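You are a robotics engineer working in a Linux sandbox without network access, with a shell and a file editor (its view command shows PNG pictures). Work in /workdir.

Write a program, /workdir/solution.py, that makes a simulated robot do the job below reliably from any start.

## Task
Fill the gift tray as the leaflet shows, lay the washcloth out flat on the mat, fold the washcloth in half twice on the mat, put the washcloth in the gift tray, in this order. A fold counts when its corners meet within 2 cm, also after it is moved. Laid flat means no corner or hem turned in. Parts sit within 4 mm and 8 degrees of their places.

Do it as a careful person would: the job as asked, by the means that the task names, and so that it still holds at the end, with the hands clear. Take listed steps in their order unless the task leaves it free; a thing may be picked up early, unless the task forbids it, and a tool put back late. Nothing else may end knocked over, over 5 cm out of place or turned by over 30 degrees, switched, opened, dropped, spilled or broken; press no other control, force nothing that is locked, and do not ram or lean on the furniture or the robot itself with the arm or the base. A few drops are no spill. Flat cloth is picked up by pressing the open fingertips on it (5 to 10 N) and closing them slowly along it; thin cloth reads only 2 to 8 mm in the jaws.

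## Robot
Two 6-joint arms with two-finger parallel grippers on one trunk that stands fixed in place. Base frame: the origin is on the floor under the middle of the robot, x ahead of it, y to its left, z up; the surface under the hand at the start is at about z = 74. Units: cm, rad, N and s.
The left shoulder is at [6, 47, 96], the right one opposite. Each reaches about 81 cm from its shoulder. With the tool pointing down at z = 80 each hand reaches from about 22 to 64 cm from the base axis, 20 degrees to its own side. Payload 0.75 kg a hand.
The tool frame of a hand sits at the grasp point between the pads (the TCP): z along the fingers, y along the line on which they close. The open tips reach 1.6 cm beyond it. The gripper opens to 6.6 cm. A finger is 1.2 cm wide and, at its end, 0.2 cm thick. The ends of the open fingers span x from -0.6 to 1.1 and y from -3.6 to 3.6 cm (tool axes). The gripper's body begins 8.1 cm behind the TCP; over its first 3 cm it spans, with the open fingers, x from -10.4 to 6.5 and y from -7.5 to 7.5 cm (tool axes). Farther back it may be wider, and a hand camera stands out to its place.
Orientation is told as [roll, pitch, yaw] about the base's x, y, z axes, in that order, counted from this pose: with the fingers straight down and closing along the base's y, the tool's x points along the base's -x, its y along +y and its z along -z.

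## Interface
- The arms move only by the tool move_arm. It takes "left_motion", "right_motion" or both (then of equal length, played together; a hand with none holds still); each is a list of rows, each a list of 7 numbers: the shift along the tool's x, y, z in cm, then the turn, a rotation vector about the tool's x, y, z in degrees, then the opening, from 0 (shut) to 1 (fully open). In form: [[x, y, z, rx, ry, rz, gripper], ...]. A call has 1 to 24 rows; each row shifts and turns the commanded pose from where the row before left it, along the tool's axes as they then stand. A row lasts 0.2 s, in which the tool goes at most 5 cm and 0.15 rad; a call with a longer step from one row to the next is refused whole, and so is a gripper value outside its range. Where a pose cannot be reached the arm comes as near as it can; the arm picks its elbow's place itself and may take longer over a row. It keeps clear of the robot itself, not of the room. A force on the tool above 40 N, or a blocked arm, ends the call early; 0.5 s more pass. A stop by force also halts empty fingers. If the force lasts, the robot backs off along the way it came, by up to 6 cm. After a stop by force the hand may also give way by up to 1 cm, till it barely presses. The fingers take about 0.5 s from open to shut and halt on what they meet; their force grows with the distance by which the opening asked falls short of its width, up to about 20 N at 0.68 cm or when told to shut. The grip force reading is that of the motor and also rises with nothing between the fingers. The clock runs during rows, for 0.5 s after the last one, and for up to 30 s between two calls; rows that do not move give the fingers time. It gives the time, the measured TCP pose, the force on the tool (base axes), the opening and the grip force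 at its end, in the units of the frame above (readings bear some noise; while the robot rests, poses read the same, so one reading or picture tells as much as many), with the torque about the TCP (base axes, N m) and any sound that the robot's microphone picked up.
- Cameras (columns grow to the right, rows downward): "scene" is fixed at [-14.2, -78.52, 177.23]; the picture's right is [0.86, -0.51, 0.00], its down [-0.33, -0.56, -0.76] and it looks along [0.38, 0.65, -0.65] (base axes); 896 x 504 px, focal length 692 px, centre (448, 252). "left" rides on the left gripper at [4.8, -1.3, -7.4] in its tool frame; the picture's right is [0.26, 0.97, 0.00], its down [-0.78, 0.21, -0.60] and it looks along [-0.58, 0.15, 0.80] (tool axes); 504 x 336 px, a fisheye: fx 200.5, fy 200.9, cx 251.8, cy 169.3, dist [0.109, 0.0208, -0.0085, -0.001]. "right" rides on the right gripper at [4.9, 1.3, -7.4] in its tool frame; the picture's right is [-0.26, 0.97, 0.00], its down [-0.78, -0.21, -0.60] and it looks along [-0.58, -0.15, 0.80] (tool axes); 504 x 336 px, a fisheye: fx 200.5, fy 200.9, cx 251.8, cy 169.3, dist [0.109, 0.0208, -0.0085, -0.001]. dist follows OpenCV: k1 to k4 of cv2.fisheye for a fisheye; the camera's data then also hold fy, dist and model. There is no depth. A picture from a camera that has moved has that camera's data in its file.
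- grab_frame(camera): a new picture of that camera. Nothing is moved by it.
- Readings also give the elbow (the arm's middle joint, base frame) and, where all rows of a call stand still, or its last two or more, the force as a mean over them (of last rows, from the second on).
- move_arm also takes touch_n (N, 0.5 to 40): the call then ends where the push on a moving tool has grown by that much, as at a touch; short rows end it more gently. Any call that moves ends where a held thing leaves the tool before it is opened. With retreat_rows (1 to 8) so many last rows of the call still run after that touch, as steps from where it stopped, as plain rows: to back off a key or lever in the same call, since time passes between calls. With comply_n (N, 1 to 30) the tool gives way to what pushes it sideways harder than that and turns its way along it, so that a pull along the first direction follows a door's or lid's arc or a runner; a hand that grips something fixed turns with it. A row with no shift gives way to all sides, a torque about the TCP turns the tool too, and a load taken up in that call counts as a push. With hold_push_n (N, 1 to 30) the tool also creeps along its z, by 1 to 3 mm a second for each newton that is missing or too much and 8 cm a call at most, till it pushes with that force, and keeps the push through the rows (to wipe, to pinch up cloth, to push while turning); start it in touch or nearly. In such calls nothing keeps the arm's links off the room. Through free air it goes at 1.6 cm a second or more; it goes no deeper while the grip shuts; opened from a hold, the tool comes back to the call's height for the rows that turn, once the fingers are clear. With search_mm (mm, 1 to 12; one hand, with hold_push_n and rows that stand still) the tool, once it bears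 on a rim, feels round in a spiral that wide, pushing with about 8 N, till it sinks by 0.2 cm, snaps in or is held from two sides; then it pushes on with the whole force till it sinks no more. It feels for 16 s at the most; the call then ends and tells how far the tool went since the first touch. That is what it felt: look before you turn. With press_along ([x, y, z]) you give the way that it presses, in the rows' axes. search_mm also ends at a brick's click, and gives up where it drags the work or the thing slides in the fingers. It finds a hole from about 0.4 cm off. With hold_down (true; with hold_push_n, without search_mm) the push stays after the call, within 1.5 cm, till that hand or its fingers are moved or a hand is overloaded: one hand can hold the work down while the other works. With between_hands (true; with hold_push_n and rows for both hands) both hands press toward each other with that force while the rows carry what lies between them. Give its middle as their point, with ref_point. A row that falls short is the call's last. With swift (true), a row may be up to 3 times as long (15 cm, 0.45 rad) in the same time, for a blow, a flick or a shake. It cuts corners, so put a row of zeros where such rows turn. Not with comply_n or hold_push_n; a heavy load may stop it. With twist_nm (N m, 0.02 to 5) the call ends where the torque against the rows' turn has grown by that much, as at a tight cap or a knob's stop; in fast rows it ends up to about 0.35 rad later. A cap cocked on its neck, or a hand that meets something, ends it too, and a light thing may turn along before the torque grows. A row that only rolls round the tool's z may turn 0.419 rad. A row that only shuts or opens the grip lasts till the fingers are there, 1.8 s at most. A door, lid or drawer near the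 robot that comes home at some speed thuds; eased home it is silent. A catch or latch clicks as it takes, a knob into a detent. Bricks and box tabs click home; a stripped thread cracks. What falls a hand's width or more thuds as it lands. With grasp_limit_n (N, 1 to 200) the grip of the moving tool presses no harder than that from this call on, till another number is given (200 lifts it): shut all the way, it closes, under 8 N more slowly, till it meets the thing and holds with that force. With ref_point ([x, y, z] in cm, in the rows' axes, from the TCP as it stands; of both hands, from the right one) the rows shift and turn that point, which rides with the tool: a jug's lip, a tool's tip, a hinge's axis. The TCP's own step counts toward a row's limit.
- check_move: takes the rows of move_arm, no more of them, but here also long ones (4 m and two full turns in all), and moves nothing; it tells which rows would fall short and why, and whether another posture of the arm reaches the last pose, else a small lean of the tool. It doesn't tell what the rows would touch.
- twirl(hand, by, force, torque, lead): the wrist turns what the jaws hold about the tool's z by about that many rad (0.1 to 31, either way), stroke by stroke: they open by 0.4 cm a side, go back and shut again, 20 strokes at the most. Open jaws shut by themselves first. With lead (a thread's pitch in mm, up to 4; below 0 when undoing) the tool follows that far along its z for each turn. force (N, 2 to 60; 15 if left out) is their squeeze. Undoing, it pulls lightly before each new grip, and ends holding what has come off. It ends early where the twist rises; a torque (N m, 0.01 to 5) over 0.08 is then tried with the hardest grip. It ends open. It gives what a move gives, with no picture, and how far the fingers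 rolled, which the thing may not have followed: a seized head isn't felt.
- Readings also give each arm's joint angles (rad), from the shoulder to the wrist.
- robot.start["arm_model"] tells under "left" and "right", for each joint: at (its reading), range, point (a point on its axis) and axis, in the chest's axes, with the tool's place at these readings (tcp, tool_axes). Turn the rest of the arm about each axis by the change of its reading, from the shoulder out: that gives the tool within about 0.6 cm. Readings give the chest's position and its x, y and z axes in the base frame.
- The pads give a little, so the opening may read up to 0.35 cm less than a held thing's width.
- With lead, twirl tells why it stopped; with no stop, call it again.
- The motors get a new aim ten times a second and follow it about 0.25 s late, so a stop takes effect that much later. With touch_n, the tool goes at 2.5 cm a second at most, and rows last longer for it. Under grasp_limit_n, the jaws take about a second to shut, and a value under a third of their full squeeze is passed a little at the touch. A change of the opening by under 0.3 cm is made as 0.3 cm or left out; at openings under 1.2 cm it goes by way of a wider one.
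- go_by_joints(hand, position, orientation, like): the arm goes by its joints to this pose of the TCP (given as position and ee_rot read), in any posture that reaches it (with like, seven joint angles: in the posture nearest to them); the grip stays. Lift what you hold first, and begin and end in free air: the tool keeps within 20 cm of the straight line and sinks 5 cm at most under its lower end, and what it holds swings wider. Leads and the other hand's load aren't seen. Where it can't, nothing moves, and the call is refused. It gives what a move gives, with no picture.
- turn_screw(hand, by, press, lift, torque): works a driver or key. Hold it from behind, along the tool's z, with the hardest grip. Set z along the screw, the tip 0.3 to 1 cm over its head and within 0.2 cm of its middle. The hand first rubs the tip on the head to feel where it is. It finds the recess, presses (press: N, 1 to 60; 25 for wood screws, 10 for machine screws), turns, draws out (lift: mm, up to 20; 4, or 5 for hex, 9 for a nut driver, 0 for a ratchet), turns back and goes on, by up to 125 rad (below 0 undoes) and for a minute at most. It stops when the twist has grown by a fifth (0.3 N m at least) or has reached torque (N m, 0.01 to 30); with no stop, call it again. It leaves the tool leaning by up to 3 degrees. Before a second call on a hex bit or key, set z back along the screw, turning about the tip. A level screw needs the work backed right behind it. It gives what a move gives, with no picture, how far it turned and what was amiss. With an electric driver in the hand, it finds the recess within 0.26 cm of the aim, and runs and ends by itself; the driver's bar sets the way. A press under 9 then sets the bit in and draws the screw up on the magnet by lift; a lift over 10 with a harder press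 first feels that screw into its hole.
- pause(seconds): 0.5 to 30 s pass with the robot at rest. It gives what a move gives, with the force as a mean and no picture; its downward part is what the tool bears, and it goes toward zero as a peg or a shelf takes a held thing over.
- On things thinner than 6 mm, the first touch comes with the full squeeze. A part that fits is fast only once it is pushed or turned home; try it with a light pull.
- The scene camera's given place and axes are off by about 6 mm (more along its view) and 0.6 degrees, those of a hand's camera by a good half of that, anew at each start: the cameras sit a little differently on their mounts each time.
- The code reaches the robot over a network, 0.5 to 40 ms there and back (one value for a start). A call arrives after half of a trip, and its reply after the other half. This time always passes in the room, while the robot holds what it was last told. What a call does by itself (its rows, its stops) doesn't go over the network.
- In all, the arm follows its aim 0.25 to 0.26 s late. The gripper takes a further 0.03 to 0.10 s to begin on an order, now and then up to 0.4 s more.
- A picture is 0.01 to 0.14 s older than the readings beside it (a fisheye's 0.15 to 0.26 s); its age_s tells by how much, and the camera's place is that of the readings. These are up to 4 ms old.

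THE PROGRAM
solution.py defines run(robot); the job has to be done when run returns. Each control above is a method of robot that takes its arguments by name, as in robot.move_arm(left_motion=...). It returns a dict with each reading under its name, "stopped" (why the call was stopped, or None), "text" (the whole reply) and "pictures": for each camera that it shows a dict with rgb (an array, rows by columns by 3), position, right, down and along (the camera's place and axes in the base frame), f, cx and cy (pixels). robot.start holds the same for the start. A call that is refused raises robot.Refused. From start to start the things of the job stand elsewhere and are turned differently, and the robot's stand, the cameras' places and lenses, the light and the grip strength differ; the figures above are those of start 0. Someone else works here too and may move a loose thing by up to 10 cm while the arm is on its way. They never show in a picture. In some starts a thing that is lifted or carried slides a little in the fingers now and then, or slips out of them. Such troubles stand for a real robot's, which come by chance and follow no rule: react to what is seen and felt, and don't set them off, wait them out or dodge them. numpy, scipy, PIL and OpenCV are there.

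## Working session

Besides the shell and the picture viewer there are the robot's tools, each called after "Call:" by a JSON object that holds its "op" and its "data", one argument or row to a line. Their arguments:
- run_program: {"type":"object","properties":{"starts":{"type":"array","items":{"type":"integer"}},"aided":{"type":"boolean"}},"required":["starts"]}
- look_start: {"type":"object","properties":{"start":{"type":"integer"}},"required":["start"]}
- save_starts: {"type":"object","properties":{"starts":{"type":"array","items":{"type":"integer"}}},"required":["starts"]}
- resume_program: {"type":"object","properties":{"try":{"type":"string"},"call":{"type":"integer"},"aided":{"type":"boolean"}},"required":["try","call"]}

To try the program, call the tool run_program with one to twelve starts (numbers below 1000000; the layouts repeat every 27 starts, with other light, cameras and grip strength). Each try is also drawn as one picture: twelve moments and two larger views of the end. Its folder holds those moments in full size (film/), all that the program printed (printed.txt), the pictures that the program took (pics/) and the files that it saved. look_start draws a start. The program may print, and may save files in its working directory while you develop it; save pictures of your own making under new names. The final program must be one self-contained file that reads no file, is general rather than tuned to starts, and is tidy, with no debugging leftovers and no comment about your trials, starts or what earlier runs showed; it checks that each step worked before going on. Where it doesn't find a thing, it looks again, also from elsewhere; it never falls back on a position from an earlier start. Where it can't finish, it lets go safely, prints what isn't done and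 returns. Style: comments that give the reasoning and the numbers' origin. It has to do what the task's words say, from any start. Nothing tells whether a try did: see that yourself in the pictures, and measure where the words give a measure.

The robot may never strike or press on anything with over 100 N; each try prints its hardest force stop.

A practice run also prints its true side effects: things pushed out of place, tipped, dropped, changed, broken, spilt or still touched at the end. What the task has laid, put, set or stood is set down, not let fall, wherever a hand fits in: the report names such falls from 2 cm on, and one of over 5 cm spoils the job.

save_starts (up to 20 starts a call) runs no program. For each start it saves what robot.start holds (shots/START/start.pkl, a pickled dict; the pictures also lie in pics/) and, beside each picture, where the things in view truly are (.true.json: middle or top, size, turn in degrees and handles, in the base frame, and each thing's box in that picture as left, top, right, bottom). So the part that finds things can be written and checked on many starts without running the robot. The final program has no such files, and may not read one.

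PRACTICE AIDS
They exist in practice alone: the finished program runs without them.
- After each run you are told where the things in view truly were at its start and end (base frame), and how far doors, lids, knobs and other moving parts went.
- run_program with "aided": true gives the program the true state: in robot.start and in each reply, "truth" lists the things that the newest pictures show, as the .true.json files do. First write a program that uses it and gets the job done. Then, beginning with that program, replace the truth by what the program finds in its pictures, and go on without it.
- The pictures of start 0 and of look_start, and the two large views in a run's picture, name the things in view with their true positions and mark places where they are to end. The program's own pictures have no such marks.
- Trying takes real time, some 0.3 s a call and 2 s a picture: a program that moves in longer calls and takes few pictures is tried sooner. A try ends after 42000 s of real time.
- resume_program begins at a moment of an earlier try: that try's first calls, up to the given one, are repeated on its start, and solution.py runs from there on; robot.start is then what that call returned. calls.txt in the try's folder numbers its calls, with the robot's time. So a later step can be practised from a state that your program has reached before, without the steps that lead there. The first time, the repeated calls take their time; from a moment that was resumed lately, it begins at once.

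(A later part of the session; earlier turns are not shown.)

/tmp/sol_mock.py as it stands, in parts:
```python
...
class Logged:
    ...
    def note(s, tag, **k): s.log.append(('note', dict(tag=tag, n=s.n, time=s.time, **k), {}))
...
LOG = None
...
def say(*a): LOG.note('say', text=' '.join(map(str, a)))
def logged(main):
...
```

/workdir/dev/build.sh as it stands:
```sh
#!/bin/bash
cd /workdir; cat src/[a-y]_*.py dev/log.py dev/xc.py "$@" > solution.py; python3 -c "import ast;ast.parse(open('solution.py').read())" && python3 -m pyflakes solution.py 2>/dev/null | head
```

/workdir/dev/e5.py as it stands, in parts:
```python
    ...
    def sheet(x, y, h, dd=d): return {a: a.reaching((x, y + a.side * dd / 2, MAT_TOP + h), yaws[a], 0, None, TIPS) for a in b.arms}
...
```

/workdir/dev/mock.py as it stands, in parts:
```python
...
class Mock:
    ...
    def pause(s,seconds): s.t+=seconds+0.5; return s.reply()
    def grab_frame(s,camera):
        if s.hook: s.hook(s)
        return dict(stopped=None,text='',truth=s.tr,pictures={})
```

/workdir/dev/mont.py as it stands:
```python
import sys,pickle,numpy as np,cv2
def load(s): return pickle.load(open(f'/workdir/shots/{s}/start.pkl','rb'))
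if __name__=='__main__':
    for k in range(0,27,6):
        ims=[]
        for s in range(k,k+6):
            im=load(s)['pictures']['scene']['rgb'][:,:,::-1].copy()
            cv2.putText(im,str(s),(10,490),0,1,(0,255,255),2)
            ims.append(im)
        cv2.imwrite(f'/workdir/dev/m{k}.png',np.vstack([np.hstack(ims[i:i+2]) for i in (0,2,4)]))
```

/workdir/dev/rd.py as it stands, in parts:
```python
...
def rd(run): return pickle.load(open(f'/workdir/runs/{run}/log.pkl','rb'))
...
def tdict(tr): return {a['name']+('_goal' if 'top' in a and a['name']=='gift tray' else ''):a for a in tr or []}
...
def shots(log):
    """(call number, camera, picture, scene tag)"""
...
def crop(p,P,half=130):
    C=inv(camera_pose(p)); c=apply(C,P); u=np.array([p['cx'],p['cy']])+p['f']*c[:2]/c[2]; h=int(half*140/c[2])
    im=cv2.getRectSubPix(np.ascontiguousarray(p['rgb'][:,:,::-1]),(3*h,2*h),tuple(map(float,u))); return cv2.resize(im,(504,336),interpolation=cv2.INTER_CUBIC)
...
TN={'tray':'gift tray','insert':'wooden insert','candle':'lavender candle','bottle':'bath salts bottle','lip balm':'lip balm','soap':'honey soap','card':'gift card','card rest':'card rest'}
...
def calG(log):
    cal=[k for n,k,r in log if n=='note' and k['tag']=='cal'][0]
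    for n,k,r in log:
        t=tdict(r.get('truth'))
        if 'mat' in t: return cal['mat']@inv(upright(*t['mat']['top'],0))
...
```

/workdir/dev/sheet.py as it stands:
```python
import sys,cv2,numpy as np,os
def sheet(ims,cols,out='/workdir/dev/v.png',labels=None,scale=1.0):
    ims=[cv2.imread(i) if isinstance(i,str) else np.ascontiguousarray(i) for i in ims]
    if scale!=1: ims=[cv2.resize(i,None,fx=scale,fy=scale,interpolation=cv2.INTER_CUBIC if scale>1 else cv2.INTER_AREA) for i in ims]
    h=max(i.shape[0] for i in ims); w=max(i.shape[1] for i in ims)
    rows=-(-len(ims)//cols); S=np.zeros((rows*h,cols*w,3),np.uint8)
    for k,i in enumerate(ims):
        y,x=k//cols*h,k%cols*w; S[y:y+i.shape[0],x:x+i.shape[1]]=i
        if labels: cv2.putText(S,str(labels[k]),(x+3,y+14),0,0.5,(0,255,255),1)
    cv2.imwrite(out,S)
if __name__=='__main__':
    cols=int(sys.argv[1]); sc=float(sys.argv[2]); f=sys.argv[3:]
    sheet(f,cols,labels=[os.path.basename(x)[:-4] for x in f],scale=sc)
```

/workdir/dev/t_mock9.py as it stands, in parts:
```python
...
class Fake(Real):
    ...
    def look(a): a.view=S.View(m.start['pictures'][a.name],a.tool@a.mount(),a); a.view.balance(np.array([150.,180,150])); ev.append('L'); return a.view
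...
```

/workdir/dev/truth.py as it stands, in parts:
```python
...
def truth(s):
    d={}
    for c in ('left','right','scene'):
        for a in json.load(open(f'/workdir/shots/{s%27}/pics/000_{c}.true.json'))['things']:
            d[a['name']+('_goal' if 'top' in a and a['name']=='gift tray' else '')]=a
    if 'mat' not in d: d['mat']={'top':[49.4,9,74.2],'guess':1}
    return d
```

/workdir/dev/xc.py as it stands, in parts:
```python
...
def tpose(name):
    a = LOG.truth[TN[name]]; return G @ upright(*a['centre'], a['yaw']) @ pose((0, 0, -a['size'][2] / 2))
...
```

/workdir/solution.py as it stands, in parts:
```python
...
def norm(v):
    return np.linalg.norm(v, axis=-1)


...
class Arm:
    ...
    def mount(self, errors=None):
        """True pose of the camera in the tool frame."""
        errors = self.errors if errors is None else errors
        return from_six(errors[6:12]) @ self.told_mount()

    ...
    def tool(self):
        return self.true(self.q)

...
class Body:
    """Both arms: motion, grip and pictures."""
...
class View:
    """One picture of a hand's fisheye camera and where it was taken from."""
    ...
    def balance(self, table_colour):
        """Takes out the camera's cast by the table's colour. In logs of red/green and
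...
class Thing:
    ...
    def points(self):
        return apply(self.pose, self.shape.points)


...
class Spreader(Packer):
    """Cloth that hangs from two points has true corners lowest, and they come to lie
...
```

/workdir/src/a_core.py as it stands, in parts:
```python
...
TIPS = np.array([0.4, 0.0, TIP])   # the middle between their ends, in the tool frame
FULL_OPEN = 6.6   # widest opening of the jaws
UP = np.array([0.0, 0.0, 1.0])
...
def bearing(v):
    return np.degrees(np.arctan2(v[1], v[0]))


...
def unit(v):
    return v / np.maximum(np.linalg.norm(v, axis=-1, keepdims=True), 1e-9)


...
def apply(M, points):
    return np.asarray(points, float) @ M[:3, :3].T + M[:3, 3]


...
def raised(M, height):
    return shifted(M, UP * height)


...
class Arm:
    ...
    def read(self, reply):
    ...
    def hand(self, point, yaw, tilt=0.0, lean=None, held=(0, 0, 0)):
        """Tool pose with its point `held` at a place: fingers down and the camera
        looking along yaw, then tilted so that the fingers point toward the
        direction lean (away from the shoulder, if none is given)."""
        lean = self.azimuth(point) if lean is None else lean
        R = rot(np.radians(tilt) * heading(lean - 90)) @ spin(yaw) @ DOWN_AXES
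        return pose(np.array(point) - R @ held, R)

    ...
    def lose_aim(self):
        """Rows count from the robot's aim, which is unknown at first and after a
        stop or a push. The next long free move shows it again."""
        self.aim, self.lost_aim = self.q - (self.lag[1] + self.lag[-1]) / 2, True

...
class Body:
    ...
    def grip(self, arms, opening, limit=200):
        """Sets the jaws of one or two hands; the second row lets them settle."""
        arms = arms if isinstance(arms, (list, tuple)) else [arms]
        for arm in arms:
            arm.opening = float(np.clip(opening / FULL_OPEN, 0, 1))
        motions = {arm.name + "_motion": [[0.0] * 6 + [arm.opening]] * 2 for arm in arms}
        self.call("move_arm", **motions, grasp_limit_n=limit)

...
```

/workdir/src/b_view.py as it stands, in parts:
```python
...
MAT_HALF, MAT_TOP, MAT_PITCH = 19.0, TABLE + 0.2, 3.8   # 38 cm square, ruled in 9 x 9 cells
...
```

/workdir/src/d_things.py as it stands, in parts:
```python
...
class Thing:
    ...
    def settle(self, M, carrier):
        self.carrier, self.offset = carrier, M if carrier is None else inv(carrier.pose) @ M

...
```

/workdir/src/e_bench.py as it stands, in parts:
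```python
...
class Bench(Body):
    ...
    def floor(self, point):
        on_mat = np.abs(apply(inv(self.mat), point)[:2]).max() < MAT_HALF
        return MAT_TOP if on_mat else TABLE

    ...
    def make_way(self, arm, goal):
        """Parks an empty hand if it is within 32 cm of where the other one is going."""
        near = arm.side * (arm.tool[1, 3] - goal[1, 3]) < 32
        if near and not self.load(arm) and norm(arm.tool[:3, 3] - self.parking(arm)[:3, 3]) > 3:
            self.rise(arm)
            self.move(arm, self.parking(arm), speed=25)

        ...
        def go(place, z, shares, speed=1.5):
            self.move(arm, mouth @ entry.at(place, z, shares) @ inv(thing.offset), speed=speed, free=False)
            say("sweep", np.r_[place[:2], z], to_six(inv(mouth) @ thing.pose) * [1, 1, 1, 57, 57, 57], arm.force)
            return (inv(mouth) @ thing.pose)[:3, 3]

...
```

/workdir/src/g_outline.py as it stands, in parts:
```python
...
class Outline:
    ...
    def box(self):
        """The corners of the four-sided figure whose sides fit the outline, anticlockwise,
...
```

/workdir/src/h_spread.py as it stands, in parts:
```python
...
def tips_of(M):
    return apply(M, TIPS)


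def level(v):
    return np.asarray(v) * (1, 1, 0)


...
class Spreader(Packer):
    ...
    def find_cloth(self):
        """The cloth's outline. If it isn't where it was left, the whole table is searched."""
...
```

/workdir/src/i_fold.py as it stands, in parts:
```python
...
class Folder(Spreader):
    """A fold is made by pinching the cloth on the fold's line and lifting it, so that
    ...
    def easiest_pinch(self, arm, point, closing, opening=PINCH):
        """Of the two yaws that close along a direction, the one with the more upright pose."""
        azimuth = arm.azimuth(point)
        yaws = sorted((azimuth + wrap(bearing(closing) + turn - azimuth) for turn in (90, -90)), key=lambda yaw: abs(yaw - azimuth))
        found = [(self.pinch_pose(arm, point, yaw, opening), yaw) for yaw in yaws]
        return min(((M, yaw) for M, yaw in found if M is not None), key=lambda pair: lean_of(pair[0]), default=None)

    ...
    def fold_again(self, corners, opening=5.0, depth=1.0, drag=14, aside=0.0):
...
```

```bash
cd /workdir; cat src/g_outline.py; sed -n 1,110p src/b_view.py; grep -n "class Thing" -A28 src/*.py | cut -d- -f3- | head -40; cat dev/t_mock9.py | cut -c1-200
```

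```text
# ---------------------------------------------------------------------------
# The cloth as seen from above
# ---------------------------------------------------------------------------

CLOTH_SIDE = 29.7   # measured on the flat cloth
CELL = 0.2          # the size of a pixel on the table, seen from 40 cm


def cloth_hull(views, area):
    """Points that all pictures show as cloth: the room that it may take."""
    layers = []
    for z in TABLE + np.array([0.5, 2.0, 3.5, 5.0]):
        grid = level_grid(*area, 1.0, z)
        seen, cloth = (sum(view.at(image(view), grid) for view in views) for image in
                       (lambda view: view.clear, lambda view: view.mask("cloth")))
        layers.append(grid[(seen > 1.5) & (cloth > 0.7 * seen)])
    return np.vstack(layers)


class Tip:
    """A convex corner of the outline: its number on the outline, its place, the
    direction in which it points and its angles (degrees) at 2.5 and 6 cm from it."""

    def __init__(self, index, point, outward, angles):
        self.index, self.point, self.outward, self.angles = index, point, outward, angles
        # A true corner of the cloth is square at both distances.
        self.squareness = np.exp(-np.sum(((np.array(angles) - 90) / (28, 35)) ** 2))


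class Outline:
    """The largest patch of a level plane that no picture shows as anything but cloth.
    A part that stands up hides ground from one side only, so two sides give its footprint."""

    def __init__(self, views, area, z=MAT_TOP + 0.25):
        grid = level_grid(*area, CELL, z)
        shown = np.array([view.at(view.clear, grid) > 0.99 for view in views])
        cloth = np.where(shown, [view.at(view.mask("cloth"), grid) for view in views], 1.0).min(0)
        seen = shown.any(0)
        patch = cv2.morphologyEx(np.uint8((cloth > 0.5) & seen), cv2.MORPH_CLOSE, disc(2))
        patch = cv2.morphologyEx(patch, cv2.MORPH_OPEN, disc(1))
        contours = cv2.findContours(patch, cv2.RETR_EXTERNAL, cv2.CHAIN_APPROX_NONE)[0]
        contour = max(contours, key=cv2.contourArea, default=np.zeros((1, 1, 2), np.int32))
        self.area = cv2.contourArea(contour) * CELL ** 2
        columns, rows = contour[:, 0].T
        # Evenly spaced points, anticlockwise, and whether the pictures show what lies beyond each.
        points = gaussian_filter1d(grid[rows, columns], 1.2, axis=0, mode="wrap")
        lengths = np.cumsum(norm(points - np.roll(points, 1, axis=0)))
        marks = np.arange(0, lengths[-1] + 1e-9, CELL)
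        self.points = np.array([np.interp(marks, lengths, axis) for axis in points.T]).T
        open_view = cv2.erode(np.uint8(seen), disc(2), borderValue=0)
        self.real = np.interp(marks, lengths, open_view[rows, columns]) > 0.99
        self.middle = self.points.mean(0)

    def angles(self, distance):
        """The inner angle at each point, between the points so far before and after it."""
        before, after = (np.roll(self.points, int(way * distance / CELL), axis=0) - self.points for way in (1, -1))
        return np.degrees(np.arctan2(np.cross(after, before)[:, 2], (before * after).sum(1))) % 360, unit(unit(before) + unit(after))

    def tips(self):
        (near, inward), (far, _) = self.angles(2.5), self.angles(6.0)
        span = int(2.5 / CELL)
        sharpest = minimum_filter1d(near, 2 * span + 1, mode="wrap")
        whole = minimum_filter1d(self.real, 2 * span + 1, mode="wrap")
        return [Tip(k, self.points[k], -inward[k], (near[k], far[k]))
                for k in np.flatnonzero((near == sharpest) & (near < 140) & whole)]

    def hems(self, step):
        """Points at even steps along the outline, as tips that are not square at all."""
        along = unit(np.roll(self.points, -8, axis=0) - np.roll(self.points, 8, axis=0))
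        return [Tip(k, self.points[k], np.cross(along[k], UP), (180, 180))
                for k in range(0, len(self.points), int(step / CELL)) if self.real[k]]

    def bulge(self, first, second):
        """How far the outline stands out, and in, from the straight line between two of
        its points, going anticlockwise from the first."""
        part = np.roll(self.points, -first, axis=0)[:(second - first) % len(self.points) + 1]
        beside = np.cross(part - part[0], unit(part[-1] - part[0]))[:, 2]
        return beside.max(), -beside.min()

    def box(self):
        """The corners of the four-sided figure whose sides fit the outline, anticlockwise,
        and the farthest that the outline strays from it."""
        corners = cv2.boxPoints(cv2.minAreaRect(np.float32(self.points[:, :2]))).astype(float)
        corners = corners[np.argsort([bearing(corner - corners.mean(0)) for corner in corners])]
        points = self.points[:, :2]
        for _ in range(3):
            along = unit(np.roll(corners, -1, axis=0) - corners)
            normals = np.c_[along[:, 1], -along[:, 0]]
            beside = points @ normals.T - (corners * normals).sum(1)
            lines = []
            for side in range(4):
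                own = points[(beside.argmax(1) == side) & self.real]
                own = own if len(own) > 5 else corners[[side, (side + 1) % 4]]
                dx, dy, x, y = cv2.fitLine(np.float32(own), cv2.DIST_HUBER, 0.3, 0.01, 0.01).ravel()
                lines.append(np.cross([x, y, 1.0], [x + dx, y + dy, 1.0]))
            crossings = np.cross(np.roll(lines, 1, axis=0), lines)
            corners = crossings[:, :2] / np.where(np.abs(crossings[:, 2:]) < 1e-6, 1e-6, crossings[:, 2:])
        stray = max(np.abs(beside.max(1)).max(), cdist(corners, points).min(1).max() - 0.4)
        return np.c_[corners, np.full(4, self.points[0, 2])], stray


# ---------------------------------------------------------------------------
# Pictures
# ---------------------------------------------------------------------------

def finger_solids(width, margin=0.0):
    """Convex hulls of both fingers in the tool frame, as half spaces
    (normal, offset): a taper and the knuckle, fitted to their outlines."""
    solids = []
    for side in (1, -1):
        gap = width / 2
        taper = [[0, -side, 0, -gap], [0, 0, 1, TIP], [1, 0, 0.11, 1.4], [-1, 0, 0.13, 0.65],
                 [0, side, 0.38, gap + 0.86], [0, 0, -1, 7]]
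        knuckle = [[0, -side, 0, -gap - 0.5], [0, side, 0, gap + 3.9], [0, 0, 1, -3.0],
                   [1, 0, -0.28, 2.97], [-1, 0, 0, 2.2], [0, 0, -1, 9]]
        solids += [np.array(solid, float) + [0, 0, 0, margin] for solid in (taper, knuckle)]
    return solids


def entry(origin, directions, solid):
    """How far rays go till they enter a convex solid (inf where they miss it)."""
    rate = directions @ solid[:, :3].T
    t = (solid[:, 3] - solid[:, :3] @ origin) / np.where(np.abs(rate) < 1e-9, 1e-9, rate)
    near, far = np.where(rate < 0, t, 0).max(-1), np.where(rate >= 0, t, np.inf).min(-1)
    return np.where(near < far, near, np.inf)


def sample(image, pixels):
    """Bilinear values at an array of (column, row); zero outside the image."""
    flat = np.float32(pixels).reshape(-1, 2)
    padded = np.pad(flat, ((0, -len(flat) % 1024 + 1024), (0, 0))).reshape(-1, 1024, 2)
    values = cv2.remap(np.float32(image), padded, None, cv2.INTER_LINEAR)
    return values.reshape(-1, *image.shape[2:])[:len(flat)].reshape(pixels.shape[:-1] + image.shape[2:])


def disc(radius):
    return cv2.getStructuringElement(cv2.MORPH_ELLIPSE, (2 * radius + 1,) * 2)


class View:
    """One picture of a hand's fisheye camera and where it was taken from."""

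    def __init__(self, picture, camera, arm):
        self.rgb = np.float32(picture["rgb"])
        self.focal = np.array([picture["f"], picture["fy"]])
        self.centre = np.array([picture["cx"], picture["cy"]])
        self.bend = np.r_[picture["dist"][::-1], 1.0]
        self.camera, self.arm, self.q, self.tool = camera, arm, arm.q.copy(), arm.tool
        rows, columns = self.rgb.shape[:2]
        self.pixels = np.stack(np.meshgrid(np.arange(columns), np.arange(rows)), -1)
        # Usable pixels: inside the lens circle, above the gripper's rail (which
        # crosses the lowest 45 rows) and clear of the fingers.
        coarse = self.pixels[::2, ::2]
        mount = arm.mount()
        directions = self.own_rays(coarse) @ mount[:3, :3].T
        fingers = np.any([np.isfinite(entry(mount[:3, 3], directions, solid))
                          for solid in finger_solids(arm.width, 0.08)], axis=0)
        self.fingers = cv2.resize(np.uint8(fingers), (columns, rows), interpolation=cv2.INTER_NEAREST) > 0
        self.lens = (norm(self.pixels - self.centre) < 245) & (self.pixels[..., 1] < rows - 45)
        self.clear = self.lens & ~self.fingers

    @property
    def eye(self):
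        return self.camera[:3, 3]

    def own_rays(self, pixels):
        flat = (np.asarray(pixels, float) - self.centre) / self.focal
        bent = angle = np.maximum(norm(flat), 1e-9)
        for _ in range(10):
            angle = bent / np.polyval(self.bend, np.minimum(angle, 1.4) ** 2)
        return np.concatenate([flat * (np.sin(angle) / bent)[..., None], np.cos(angle)[..., None]], -1)

    def rays(self, pixels):
        return self.own_rays(pixels) @ self.camera[:3, :3].T

    def project(self, points):
        local = apply(inv(self.camera), points)
        off_axis = np.maximum(norm(local[..., :2]), 1e-9)
        angle = np.arctan2(off_axis, local[..., 2])
        bent = angle * np.polyval(self.bend, np.minimum(angle, 1.4) ** 2)
        return self.centre + self.focal * local[..., :2] * (bent / off_axis)[..., None]

    def on_level(self, pixels, z):
        """Where the pixels' rays meet the height z (far off if they never do)."""
        rays = self.rays(pixels)
        return self.eye + rays * ((z - self.eye[2]) / np.minimum(rays[..., 2], -1e-3))[..., None]

    def at(self, image, points):
        return sample(image, self.project(points))

    def find_table_colour(self):
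        """The table is the commonest bright hue within the arms' reach."""
        floor = self.on_level(self.pixels, TABLE)
        near = self.clear & (np.abs(floor[..., 0] - 42) < 22) & (np.abs(floor[..., 1]) < 60)
        colours = cv2.blur(self.rgb, (5, 5))[near] + 1
        colours = colours[colours[:, 1] > 1.04 * colours[:, 0]]
        greenness = colours[:, 1] ** 2 / (colours[:, 0] * colours[:, 2])
        return np.median(colours[greenness > np.percentile(greenness, 90) ** 0.7], axis=0)

    def balance(self, table_colour):
        """Takes out the camera's cast by the table's colour. In logs of red/green and
        blue/green, grey then lies at (0.18, 0.12) and each colour on a ray from it."""
        self.smooth = cv2.GaussianBlur(self.rgb, (0, 0), 0.8)
        logs = np.log((self.smooth + 2) / (table_colour + 2))
        red, blue = logs[..., 0] - logs[..., 1] - 0.18, logs[..., 2] - logs[..., 1] - 0.12
        # In a bright picture red is the first to clip; it may then be up to 30 % higher.
        clipped = (self.smooth[..., 0] > 250) & (self.smooth[..., 2] < 225)
        red = red + np.log([1.0, 1.15, 1.3], dtype=np.float32)[:, None, None] * clipped
        self.hue, self.chroma, self.light = np.degrees(np.arctan2(blue, red)), np.hypot(red, blue), logs[..., 1]
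src/d_things.py:7:class Thing:
    """A shape and its pose, which rides with its carrier: a thing, a hand or None."""

    def __init__(self, shape):
        self.shape, self.name = shape, shape.name
        self.carrier = self.offset = self.held_width = None
        self.seated = False

    def settle(self, M, carrier):
        self.carrier, self.offset = carrier, M if carrier is None else inv(carrier.pose) @ M

    def rides_on(self, carrier):
        return self.carrier is carrier or (isinstance(self.carrier, Thing) and self.carrier.rides_on(carrier))

    @property
    def pose(self):
        return self.offset if self.carrier is None else self.carrier.pose @ self.offset

    @property
    def middle(self):
        return apply(self.pose, self.shape.middle)

    @property
    def points(self):
        return apply(self.pose, self.shape.points)


def lean_of(M):
    """Degrees between a pose's z and the vertical."""
"""Kinematic mock of e9's cloth loop."""
import sys,os,time; sys.path.insert(0,'/workdir/dev'); sys.path.insert(0,'/workdir'); os.chdir('/tmp')
import solution as S, numpy as np, traceback, cv2
from mock import Mock
Real=S.Outline
class Fake(Real):
    def __init__(s,poly):
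        P=np.c_[poly,np.full(len(poly),74.45)]; P=np.r_[P,P[:1]]; L=np.r_[0,np.cumsum(S.norm(np.diff(P,axis=0)))]; m=np.arange(0,L[-1],S.CELL)
        s.points=S.gaussian_filter1d(np.array([np.interp(m,L,a) for a in P.T]).T,1.2,axis=0,mode='wrap'); s.real=np.ones(len(m),bool); s.middle=s.points.mean(0); s.area=cv2.contourArea(np.float32(poly
def rect(c,a,b,yaw=0): return S.apply(S.upright(c[0],c[1],74.45,yaw),S.rectangle(0,0,a,b,0))
for n in [int(a) for a in sys.argv[1:]] or S.PLAN:
    m=Mock(S,n); S.LOG=S.Logged(m); S.G=np.eye(4); p=S.Folder(S.LOG); p.mat=S.upright(*S.LOG.truth['mat']['top'],0); S.LIMIT=420
    for a in p.arms: a.lag={1:np.zeros(6),-1:np.zeros(6)}; a.lose_aim()
    T=p.things; T[S.TRAY].settle(S.tpose('tray'),None); 'card rest' in S.LOG.truth and T[S.REST].settle(S.tpose('card rest'),None)
    sh=p.tray_shift(); T[S.TRAY].settle(S.shifted(T[S.TRAY].pose,sh),None); T[S.INSERT].settle(T[S.TRAY].pose@S.BAY,T[S.TRAY])
    for g in S.GIFTS+(S.CARD,): T[g].settle(T[S.INSERT].pose@S.SEATS[g],T[S.INSERT])
    m.held={'left':1.0,'right':1.0}; ev=[f'mat {p.mat[0,3]:.0f},{p.mat[1,3]:.0f}']; t0=time.process_time()
    def look(a): a.view=S.View(m.start['pictures'][a.name],a.tool@a.mount(),a); a.view.balance(np.array([150.,180,150])); ev.append('L'); return a.view
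    p.look=look; p.still_there=lambda *a:True
    st=dict(size=(29.7,29.7,9),way=S.heading(-90))
    def poly():
        a,b,y=st['size']; return rect(p.cloth_at,a,b,y)
    S.Outline=lambda *a,**k: Fake(poly()[:,:2])
    def ct():
        P=poly(); j=np.argmin(P@(st['way']+0.3*np.cross(S.UP,st['way']))); return P[[j]*4]+[[0,0,0],[0.3,0,.6],[0,.3,1.2],[0,0.6*np.random.randn(),1.8]],1.0
    S.cloth_truth=ct
    sp=p.span; p.span=lambda:min(sp(),26.6); mb=p.move_both
    def move_both(paths,*a,**k):
        for arm,path in paths.items():
            for M in path:
                if p.clashes(M,S.hand_solids(3,0.2),p.obstacles()): ev.append(f'CLASH{arm.name[0]}{M[:3,3].round()}')
                if S.apply(M,S.HAND_CORNERS[S.HAND_CORNERS[:,2]<-2])[:,2].min()<74.8: ev.append('LOW')
        r=mb(paths,*a,**k)
        if p.hands_meet({}) and abs(p.left.tool[2,3]-p.right.tool[2,3])<15: ev.append('MEET')
        return r
    p.move_both=move_both
    def after(name,size):
        f=getattr(p,name)
        def g(*a,**k):
            r=f(*a,**k); st['size']=size; st['way']=S.heading(-90); ev.append(f'{name}{p.cloth_at[:2].round()}'); return r
        setattr(p,name,g)
    after('slide',(29.7,29.7,1)); after('fold_once',(15.3,29.7,1)); after('fold_again',(15.3,15.3,1)); after('lay_from_one',(14,33,60)); after('lay_from_two',(29.7,29.7,8))
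    if not hasattr(S,'_c'): S._c=S.carry
    def carry(*a,**k):
        r=S._c(*a,**k); st['way']=r[0]; st['size']=(15.3,15.3,S.bearing(r[0])+(45 if S.PLAN[n][0]=='corner' else 0)); ev.append(f'carry{r[1]}{p.cloth_at[:2].round()}'); return r
    S.carry=carry
    p.cloth_at=p.cloth_centre()+(2.5,0,0)
    try: S.cloth_main(p,n)
    except S.TimeUp: pass
    except Exception: ev.append(traceback.format_exc()[-700:])
    print(n,' '.join(ev).replace('L L','LL').replace('L L','LL'),'cpu',round(time.process_time()-t0),[e[1]['text'] for e in S.LOG.log if e[0]=='note' and e[1].get('text','')[:4] in('LOST',)],flush=Tru
```

```bash
cd /workdir
cat > dev/mkres.py <<'E'
exec(open('/workdir/dev/rd.py').read())
import base64,zlib
run,call=sys.argv[1],int(sys.argv[2]); log=rd(run)
st={k:v for k,v in log[0][2].items() if k not in('truth','text')}
st['pictures']={c:{k:(np.array(v).tolist() if k!='model' else v) for k,v in p.items() if k!='rgb'} for c,p in st['pictures'].items()}
cal=[k for n,k,r in log if n=='note' and k['tag']=='cal'][0]
V=[k for n,k,r in log if n=='note' and k['tag']=='view' and k['n']<=call]
tr={}; i=0
for n,k,r in log:
    if n not in('note','start'): i+=1
    if i>call: break
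    tr.update(tdict(r.get('truth')))
D=dict(start=st,mat=cal['mat'].tolist(),errors={h:e.tolist() for h,e in cal['errors'].items()},mounts={h:np.array(m).tolist() for h,m in cal['mounts'].items()},colour={v['arm']:v['colour'].tolist() for v in V},truth=tr,G=calG(log).tolist())
open('/workdir/dev/state.py','w').write('STATE = %r\n'%base64.b64encode(zlib.compress(pickle.dumps(D))))
print(len(open('/workdir/dev/state.py').read()),list(tr))
E
cat > dev/res.py <<'E'
import base64, zlib
def resume(robot):
    global G
    D = pickle.loads(zlib.decompress(base64.b64decode(STATE))); now = robot.start; robot.start = D['start']
    p = Folder(robot); p.mat = np.array(D['mat']); G = np.array(D['G']); LOG.truth = {**D['truth'], **LOG.truth}
    for a in p.arms: a.errors = np.array(D['errors'][a.name]); a.mounts = list(np.array(D['mounts'][a.name])); p.table_colour[a.name] = np.array(D['colour'][a.name])
    LOG.log[0] = ('start', {}, {**D['start'], 'truth': list(LOG.truth.values())})
    LOG.note('cal', mat=p.mat, errors={a.name: a.errors for a in p.arms}, mounts={a.name: a.mounts for a in p.arms})
    p.pause()
    for a in p.arms: a.lose_aim(); a.opening = min(1.0, a.width / FULL_OPEN) if a.width > 2 else 0.0
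    for t in p.things.values():
        if TN[t.name] in LOG.truth: t.settle(tpose(t.name), None)
    p.cloth_at = apply(G, LOG.truth['washcloth']['centre'])
    return p
def cloth_truth():
    w = LOG.truth['washcloth']; return apply(G, w['own_corners']), w['lies_open']
def gaps(C): return np.sort(cdist(C[:, :2], C[:, :2])[np.triu_indices(4, 1)]).round(2)
def report(tag, **k):
    C, o = cloth_truth(); LOG.note('state', name=tag, C=C, **k); return C
def packet_truth():
    C = cloth_truth()[0]; B = apply(G, LOG.truth['washcloth']['corners']); m = C.mean(0)
    return C, unit(level(m - B.mean(0)))
def tell(tag, out, origin=None):
    C = report(tag, out=out); o = C.mean(0) if origin is None else origin; side = np.cross(UP, out)
    line = '%-10s gap %.2f ' % (tag, gaps(C)[-1]) + ' '.join('(%5.1f %5.1f z%4.1f)' % ((c - o) @ out, (c - o) @ side, c[2] - MAT_TOP) for c in C[ORDER])
    say(line); print(line); return C
ORDER = [0, 1, 2, 3]
E
cat > dev/r1.py <<'E'
def corner_pose(p, arm, point, out, opening=FULL_OPEN):
    return p.easiest_pinch(arm, np.r_[point[:2], p.floor(point)], np.cross(UP, out), opening)
def square(p, arm, depth, to):
    C, out = packet_truth(); side = np.cross(UP, out); m = C.mean(0)
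    # each layer's edges pass the fingers' place at these lateral positions
    a, s = (C - m) @ out, (C - m) @ side
    mid = ((s + a).max() + (s - a).min()) / 2; half = ((s + a).max() - (s - a).min()) / 2
    depth = min(depth, 3.3 - 1.15 - half)
    point = m + mid * side - depth * out; M, yaw = corner_pose(p, arm, point, out)
    p.go({arm: [raised(M, 3.5)]}, openings={arm: FULL_OPEN}); p.go({arm: [raised(M, 2.6)]}, 5); p.go({arm: [raised(M, -0.25)]}, 4, free=False)
    print('depth %.1f' % depth, 'off', tips_of(arm.tool) - tips_of(M), 'F', arm.force); tell('down', out, point); p.look(arm)
    w = 2 * (depth + 0.85) - to if to is not None else 0
    p.grip(arm, w, 6 if w else 200); tell('shut %.1f' % arm.width, out, point); p.look(arm)
    if w:
        p.grip(arm, FULL_OPEN); p.go({arm: [raised(M, 3.5)]}, 10); tell('open', out, point)
    return M, yaw, out, point
def main(robot):
    global ORDER
    p = resume(robot); corners = p.find_cloth().box()[0]
    p.fold_again(corners, 5.0, 1.0, 10, 0)
    arm = p.right; p.make_way(p.left, arm.tool); p.look(arm)
    C, out = packet_truth(); ORDER = np.argsort(C[:, 2]); tell('fold2', out)
    square(p, arm, 2.0, 0.6); square(p, arm, 2.0, 0.6)
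    M, yaw, out, point = square(p, arm, 2.0, None)
    point = tips_of(M)
    def at(back, height, tilt): return arm.hand(point - back * out + height * UP, yaw, tilt, bearing(out), TIPS)
    steps = [(0.3, 2.5, 5), (4, 10, 20), (12, 17, 35), (18, 23, 40)]
    for s in steps:
        p.go({arm: [at(*s)]}, 12); tell('h%d' % s[1], out, tips_of(arm.tool)); LOG.grab_frame(camera='scene')
    print('w', arm.width)
    p.go({arm: [at(*s) for s in [(18, 20, 40), (10, 15.5, 33), (2, 8, 15), (-2, 2.5, 4), (-3, 0.4, 0)]]}, 12); tell('laid', out, tips_of(arm.tool)); LOG.grab_frame(camera='scene')
    p.grip(arm, FULL_OPEN); tell('opened', out, tips_of(arm.tool)); p.go({arm: [raised(arm.tool, 10)]}, 10); p.look(arm); tell('released', out)
    square(p, arm, 2.0, 0.6); p.go({arm: [raised(arm.tool, 10)]}, 10); p.look(arm); tell('end', out)
run = logged(main)
E
python3 dev/mkres.py 017_start169 128; dev/build.sh dev/state.py dev/res.py dev/r1.py; cat dev/mock.py | cut -c1-200
```

```text
4656 ['gift tray', 'wooden insert', 'lavender candle', 'bath salts bottle', 'lip balm', 'honey soap', 'gift card', 'washcloth', 'mat', 'gift tray_goal', 'card rest', 'leaflet', 'ribbon reel']
"""Kinematics-only stand-in for the robot: catches exceptions and reach problems offline."""
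import sys; sys.path.insert(0,'/workdir/dev')
import numpy as np
from mont import load; from truth import truth
from scipy.spatial.transform import Rotation as Rot
class Mock:
    class Refused(Exception): pass
    def __init__(s,S,n):
        s.S=S; s.start=dict(load(n%27)); t=truth(n); s.tr=[dict(a,name=k.replace('_goal','')) for k,a in t.items()]; s.start['truth']=s.tr
        s.arms={h:S.Arm(h,s.start) for h in ('left','right')}; s.cmd={h:a.nominal(a.q) for h,a in s.arms.items()}; s.t=0; s.w={h:6.6 for h in s.arms}; s.hook=None; s.held={}
    def reply(s):
        r=dict(stopped=None,text='',time=s.t,truth=s.tr,pictures={})
        for h,a in s.arms.items():
            M=a.nominal(a.q); r[h+'_position']=M[:3,3].tolist(); r[h+'_ee_rot']=Rot.from_matrix(M[:3,:3]@s.S.DOWN_AXES).as_euler('xyz').tolist()
            r[h+'_joint angles']=np.insert(a.q,2,0).tolist(); r[h+'_contact_force']=[0,0,0]; r[h+'_gripper_width']=max(s.w[h],s.held.get(h,0.4)); r[h+'_gripper_force']=10
        return r
    def move_arm(s,left_motion=None,right_motion=None,**k):
        for h,rows in (('left',left_motion),('right',right_motion)):
            if rows is None: continue
            assert 1<=len(rows)<=24; a=s.arms[h]; n=len(rows)
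            for r in rows:
                assert np.linalg.norm(r[:3])<=5 and np.linalg.norm(np.radians(r[3:6]))<=0.15 or np.allclose(r[3:5],0),r
                s.cmd[h]=s.cmd[h]@s.S.from_six(np.r_[r[:3],np.radians(r[3:6])]); a.q=a.invert(s.cmd[h],a.q); s.w[h]=r[6]*6.6
                e=np.linalg.norm(s.S.to_six(s.S.inv(a.nominal(a.q))@s.cmd[h]))
                if e>0.1 or (a.q<a.range[:,0]).any() or (a.q>a.range[:,1]).any() or abs(a.q[3])>1.5 or a.q[4]<0.12: print('   !!',h,s.cmd[h][:3,3].round(),'e',round(e,2),a.q.round(2))
        s.t+=0.2*n+0.5; return s.reply()
    def pause(s,seconds): s.t+=seconds+0.5; return s.reply()
    def grab_frame(s,camera):
        if s.hook: s.hook(s)
        return dict(stopped=None,text='',truth=s.tr,pictures={})
```

```bash
cd /workdir; cat > dev/t_mockr.py <<'E'
"""Kinematic mock for resumed experiments: catches exceptions. usage: t_mockr.py layout"""
import sys,os,time,pickle,zlib,base64; sys.path.insert(0,'/workdir/dev'); sys.path.insert(0,'/workdir'); os.chdir('/tmp')
import solution as S, numpy as np, traceback, cv2
from mock import Mock
class Fake(S.Outline):
    def __init__(s,poly):
        P=np.c_[poly,np.full(len(poly),74.45)]; P=np.r_[P,P[:1]]; L=np.r_[0,np.cumsum(S.norm(np.diff(P,axis=0)))]; m=np.arange(0,L[-1],S.CELL)
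        s.points=S.gaussian_filter1d(np.array([np.interp(m,L,a) for a in P.T]).T,1.2,axis=0,mode='wrap'); s.real=np.ones(len(m),bool); s.middle=s.points.mean(0); s.area=cv2.contourArea(np.float32(poly))
m=Mock(S,int(sys.argv[1])); D=pickle.loads(zlib.decompress(base64.b64decode(S.STATE)))
T=D['truth']; m.tr[:]=list(T.values())
if len(sys.argv)>2: T['washcloth2']=eval(sys.argv[2])
S.Outline=lambda *a,**k: Fake(np.array(T['washcloth']['corners'])[:,:2])
def look(self,a): a.view=S.View(m.start['pictures'][a.name],a.tool@a.mount(),a); a.view.balance(np.array([150.,180,150])); return a.view
S.Body.look=look; S.Folder.still_there=lambda *a:True; m.held={'left':0.9,'right':0.9}
_rel=S.Spreader.release
def release(self,*a,**k):
    _rel(self,*a,**k)
    if 'washcloth2' in T: T['washcloth'].update(T['washcloth2'])
S.Spreader.release=release
S.run(m); print([e[1]['text'][-600:] for e in S.LOG.log if e[0]=='note' and 'Traceback' in e[1].get('text','')])
E
PK="{'centre': [37.3, -24.6, 75.4], 'corners': [[43.2, -32.6, 76.7], [45.8, -18.3, 76.9], [31.3, -15.6, 75.9], [28.8, -31.1, 75.3]], 'own_corners': [[32.1, -16.2, 75.1], [32.9, -15.8, 74.7], [31.0, -18.5, 74.5], [31.3, -15.6, 75.9]]}"; echo "$PK" > dev/pk.txt; python3 dev/t_mockr.py 7 "$PK" | cut -c1-200 | tail -32
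```

```text
fold2      gap 3.30 ( -1.2   1.8 z 0.3) ( -0.0  -1.3 z 0.5) (  0.1  -0.4 z 0.9) (  1.1  -0.1 z 1.7)
depth 1.0 off [-0.24  0.04 -0.49] F [0 0 0]
down       gap 3.30 ( -0.1   2.0 z 0.3) (  1.0  -1.1 z 0.5) (  1.1  -0.3 z 0.9) (  2.1   0.1 z 1.7)
shut 3.2   gap 3.30 ( -0.1   2.0 z 0.3) (  1.0  -1.1 z 0.5) (  1.1  -0.3 z 0.9) (  2.1   0.1 z 1.7)
open       gap 3.30 ( -0.1   2.0 z 0.3) (  1.0  -1.1 z 0.5) (  1.1  -0.3 z 0.9) (  2.1   0.1 z 1.7)
depth 1.0 off [-0.24  0.04 -0.49] F [0 0 0]
down       gap 3.30 ( -0.1   2.0 z 0.3) (  1.0  -1.1 z 0.5) (  1.1  -0.3 z 0.9) (  2.1   0.1 z 1.7)
shut 3.2   gap 3.30 ( -0.1   2.0 z 0.3) (  1.0  -1.1 z 0.5) (  1.1  -0.3 z 0.9) (  2.1   0.1 z 1.7)
open       gap 3.30 ( -0.1   2.0 z 0.3) (  1.0  -1.1 z 0.5) (  1.1  -0.3 z 0.9) (  2.1   0.1 z 1.7)
depth 1.0 off [-0.24  0.04 -0.49] F [0 0 0]
down       gap 3.30 ( -0.1   2.0 z 0.3) (  1.0  -1.1 z 0.5) (  1.1  -0.3 z 0.9) (  2.1   0.1 z 1.7)
shut 0.9   gap 3.30 ( -0.1   2.0 z 0.3) (  1.0  -1.1 z 0.5) (  1.1  -0.3 z 0.9) (  2.1   0.1 z 1.7)
h2         gap 3.30 (  0.3   2.0 z 0.3) (  1.5  -1.1 z 0.5) (  1.6  -0.3 z 0.9) (  2.5   0.1 z 1.7)
h10        gap 3.30 (  4.2   2.1 z 0.3) (  5.3  -1.0 z 0.5) (  5.4  -0.1 z 0.9) (  6.4   0.2 z 1.7)
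h17        gap 3.30 ( 12.2   1.9 z 0.3) ( 13.3  -1.2 z 0.5) ( 13.5  -0.3 z 0.9) ( 14.4   0.0 z 1.7)
h23        gap 3.30 ( 18.1   1.9 z 0.3) ( 19.3  -1.2 z 0.5) ( 19.4  -0.3 z 0.9) ( 20.3  -0.0 z 1.7)
w 0.9
laid       gap 3.30 ( -3.4   2.1 z 0.3) ( -2.3  -1.0 z 0.5) ( -2.2  -0.1 z 0.9) ( -1.2   0.2 z 1.7)
opened     gap 3.30 ( -3.4   2.1 z 0.3) ( -2.3  -1.0 z 0.5) ( -2.2  -0.1 z 0.9) ( -1.2   0.2 z 1.7)
released   gap 3.30 ( -1.2   1.8 z 0.3) ( -0.0  -1.3 z 0.5) (  0.1  -0.4 z 0.9) (  1.1  -0.1 z 1.7)
depth 1.0 off [-0.17  0.05 -0.39] F [0 0 0]
down       gap 3.30 ( -0.1   2.0 z 0.3) (  1.0  -1.1 z 0.5) (  1.1  -0.3 z 0.9) (  2.1   0.1 z 1.7)
shut 3.2   gap 3.30 ( -0.1   2.0 z 0.3) (  1.0  -1.1 z 0.5) (  1.1  -0.3 z 0.9) (  2.1   0.1 z 1.7)
open       gap 3.30 ( -0.1   2.0 z 0.3) (  1.0  -1.1 z 0.5) (  1.1  -0.3 z 0.9) (  2.1   0.1 z 1.7)
end        gap 3.30 ( -1.2   1.8 z 0.3) ( -0.0  -1.3 z 0.5) (  0.1  -0.4 z 0.9) (  1.1  -0.1 z 1.7)
sim 63.09999999999998 real 2 cpu 2
[]
```

Call:
{"op": "resume_program", "data": {
  "try": "017_start169",
  "call": 128,
  "aided": true
}}

```text
start 169: the program ran to its end; ended at 281 s after 74 calls; force stops 0; side effects: none; picture: runs/018_start169/film.png
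truly, at the start (base frame, cm): gift tray middle [44.0, -43.5, 75.4], turned -1.0 degrees; wooden insert middle [24.0, 8.3, 75.5], turned -84.0 degrees; lavender candle middle [48.4, -51.1, 77.1], turned -1.0 degrees; bath salts bottle middle [39.6, -43.0, 78.3], turned -1.0 degrees; lip balm middle [48.6, -43.1, 77.9], turned -1.0 degrees; honey soap middle [39.9, -50.9, 77.0], turned 7.0 degrees; gift card middle [35.6, 15.7, 78.3], turned -111.0 degrees; washcloth middle [48.3, 18.1, 76.1], its own corners [[45.8, 19.3, 74.3], [45.1, 6.4, 75.4], [58.5, 16.5, 74.3], [54.4, 26.9, 74.3]], 32% lying open; mat top [39.4, -21.0, 74.2], turned -90.0 degrees; gift tray top [44.0, -46.8, 74.6], turned -1.0 degrees; card rest middle [35.6, 15.7, 75.3], turned -111.0 degrees; leaflet middle [71.9, -18.5, 87.3], turned -92.0 degrees
truly, at the end (base frame, cm): gift tray middle [43.9, -59.0, 75.2], turned -1.0 degrees; wooden insert middle [24.0, 8.3, 75.5], turned -84.0 degrees; lavender candle middle [48.3, -66.6, 77.0], turned -1.0 degrees; bath salts bottle middle [39.4, -58.5, 78.1], turned -1.0 degrees; lip balm middle [48.4, -58.6, 77.7], turned -1.0 degrees; honey soap middle [39.8, -66.5, 76.9], turned 7.0 degrees; washcloth middle [35.9, -22.4, 75.9], its own corners [[28.6, -15.0, 74.9], [29.2, -14.9, 74.5], [27.3, -30.5, 75.0], [28.2, -14.2, 75.4]], 28% lying open; mat top [39.4, -21.0, 74.2], turned -90.0 degrees; gift tray top [43.9, -62.3, 74.5], turned -1.0 degrees; card rest middle [35.6, 15.7, 75.3], turned -111.0 degrees
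fold2      gap 4.77 ( -0.2  -0.8 z 0.4) (  0.1  -1.4 z 0.8) ( -0.8   3.3 z 0.9) (  0.9  -1.1 z 1.4)
depth -0.1 off [ 0.06 -0.18 -0.02] F [ 0.3 -1.5  6.4]
down       gap 4.91 ( -0.3  -1.0 z 0.3) ( -0.0  -1.6 z 0.7) ( -0.9   3.2 z 0.3) (  0.9  -1.3 z 1.3)
shut 6.2   gap 4.69 ( -0.3  -0.9 z 0.3) ( -0.1  -1.5 z 0.7) ( -0.9   3.1 z 0.3) (  0.8  -1.2 z 1.3)
open       gap 4.58 ( -0.3  -1.0 z 0.3) ( -0.0  -1.6 z 0.7) ( -1.0   2.9 z 0.8) (  0.9  -1.1 z 1.5)
depth 0.1 off [-0.08  0.04 -0.03] F [-0.2  0.1  7.6]
down       gap 4.58 ( -0.1  -0.9 z 0.3) (  0.2  -1.5 z 0.7) ( -0.8   3.0 z 0.8) (  1.1  -1.0 z 1.5)
shut 5.7   gap 4.44 ( -0.1  -0.9 z 0.4) (  0.2  -1.5 z 0.7) ( -0.8   2.8 z 0.8) (  1.1  -1.0 z 1.5)
open       gap 4.49 ( -0.0  -1.0 z 0.3) (  0.2  -1.5 z 0.8) ( -0.7   2.9 z 0.8) (  1.1  -1.0 z 1.5)
depth 0.1 off [ 0.08 -0.01 -0.02] F [-0.4  0.3  8.6]
down       gap 4.44 ( -0.0  -1.0 z 0.3) (  0.2  -1.5 z 0.8) ( -0.8   2.8 z 0.3) (  1.1  -1.0 z 1.4)
shut 0.3   gap 2.56 ( -0.6   0.1 z 0.3) ( -0.9   0.1 z 0.8) ( -1.0   2.4 z 0.9) (  0.1   0.1 z 1.6)
h2         gap 2.80 ( -0.5   0.1 z 2.6) ( -0.8   0.1 z 3.0) ( -0.3   2.8 z 0.8) (  0.2   0.1 z 3.9)
h10        gap 5.20 ( -0.6   0.0 z10.0) ( -0.9   0.1 z10.4) (  3.4   2.9 z 0.8) ( -0.3   0.0 z11.5)
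h17        gap 12.79 ( -0.5   0.1 z16.8) ( -0.9   0.1 z17.1) ( 11.6   2.9 z 0.7) ( -0.6   0.0 z18.3)
h23        gap 10.69 ( -0.4   0.1 z22.7) ( -1.0   0.1 z23.0) (  7.9   6.0 z 0.9) ( -0.7   0.1 z24.2)
w 0.31
laid       gap 15.70 ( -0.5   0.1 z 0.7) ( -0.7   0.0 z 1.2) (-10.5  11.4 z 0.8) (  0.3   0.0 z 2.1)
opened     gap 16.22 ( -0.9  -0.9 z 0.3) ( -0.8  -0.5 z 0.7) (-10.5  11.5 z 0.8) (  0.3  -0.6 z 0.9)
released   gap 16.22 (  2.1  -3.3 z 0.3) (  2.2  -2.9 z 0.7) ( -7.6   9.1 z 0.8) (  3.3  -3.0 z 0.9)
depth -3.5 off [-0.17 -0.01 -0.  ] F [-2.  -4.2 11.4]
down       gap 16.12 ( -2.2  -3.2 z 0.3) ( -2.0  -2.8 z 0.7) ( -8.9  11.0 z 0.8) ( -1.1  -3.1 z 0.7)
shut 6.1   gap 16.02 ( -2.2  -3.2 z 0.3) ( -2.0  -2.8 z 0.7) ( -8.9  11.0 z 0.8) ( -1.1  -3.0 z 0.7)
open       gap 16.32 ( -2.3  -3.3 z 0.3) ( -1.9  -2.9 z 0.7) ( -8.9  11.0 z 0.8) ( -1.1  -3.3 z 1.2)
end        gap 16.32 (  2.0  -3.3 z 0.3) (  2.4  -2.8 z 0.7) ( -7.6   9.2 z 0.8) (  3.2  -3.1 z 1.2)
sim 281.2 real 705 cpu 3
```

```bash
cd /workdir; python3 - <<'E'
exec(open('/workdir/dev/rd.py').read())
log=rd('018_start169'); S=shots(log); print([(s[0],s[1][0]) for s in S])
ims=[];lab=[]
st=[k for n,k,r in log if n=='note' and k['tag']=='state']
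for s in S[3:15]:
    k=[k for k in st if k['n']<=s[0]]
    ims.append(crop(s[2],k[-1]['C'].mean(0)-(0,0,4),half=55) if s[1]=='scene' else s[2]['rgb'][:,:,::-1]); lab.append(f'{s[0]} {k[-1]["name"] if k else ""}')
sheet(ims,4,labels=lab,scale=0.9)
E
```

```text
[(4, 'l'), (5, 'r'), (9, 'r'), (19, 'r'), (24, 'r'), (27, 'r'), (34, 'r'), (37, 'r'), (44, 'r'), (47, 'r'), (49, 's'), (51, 's'), (53, 's'), (55, 's'), (57, 's'), (61, 'r'), (66, 'r'), (69, 'r'), (74, 'r')]
```

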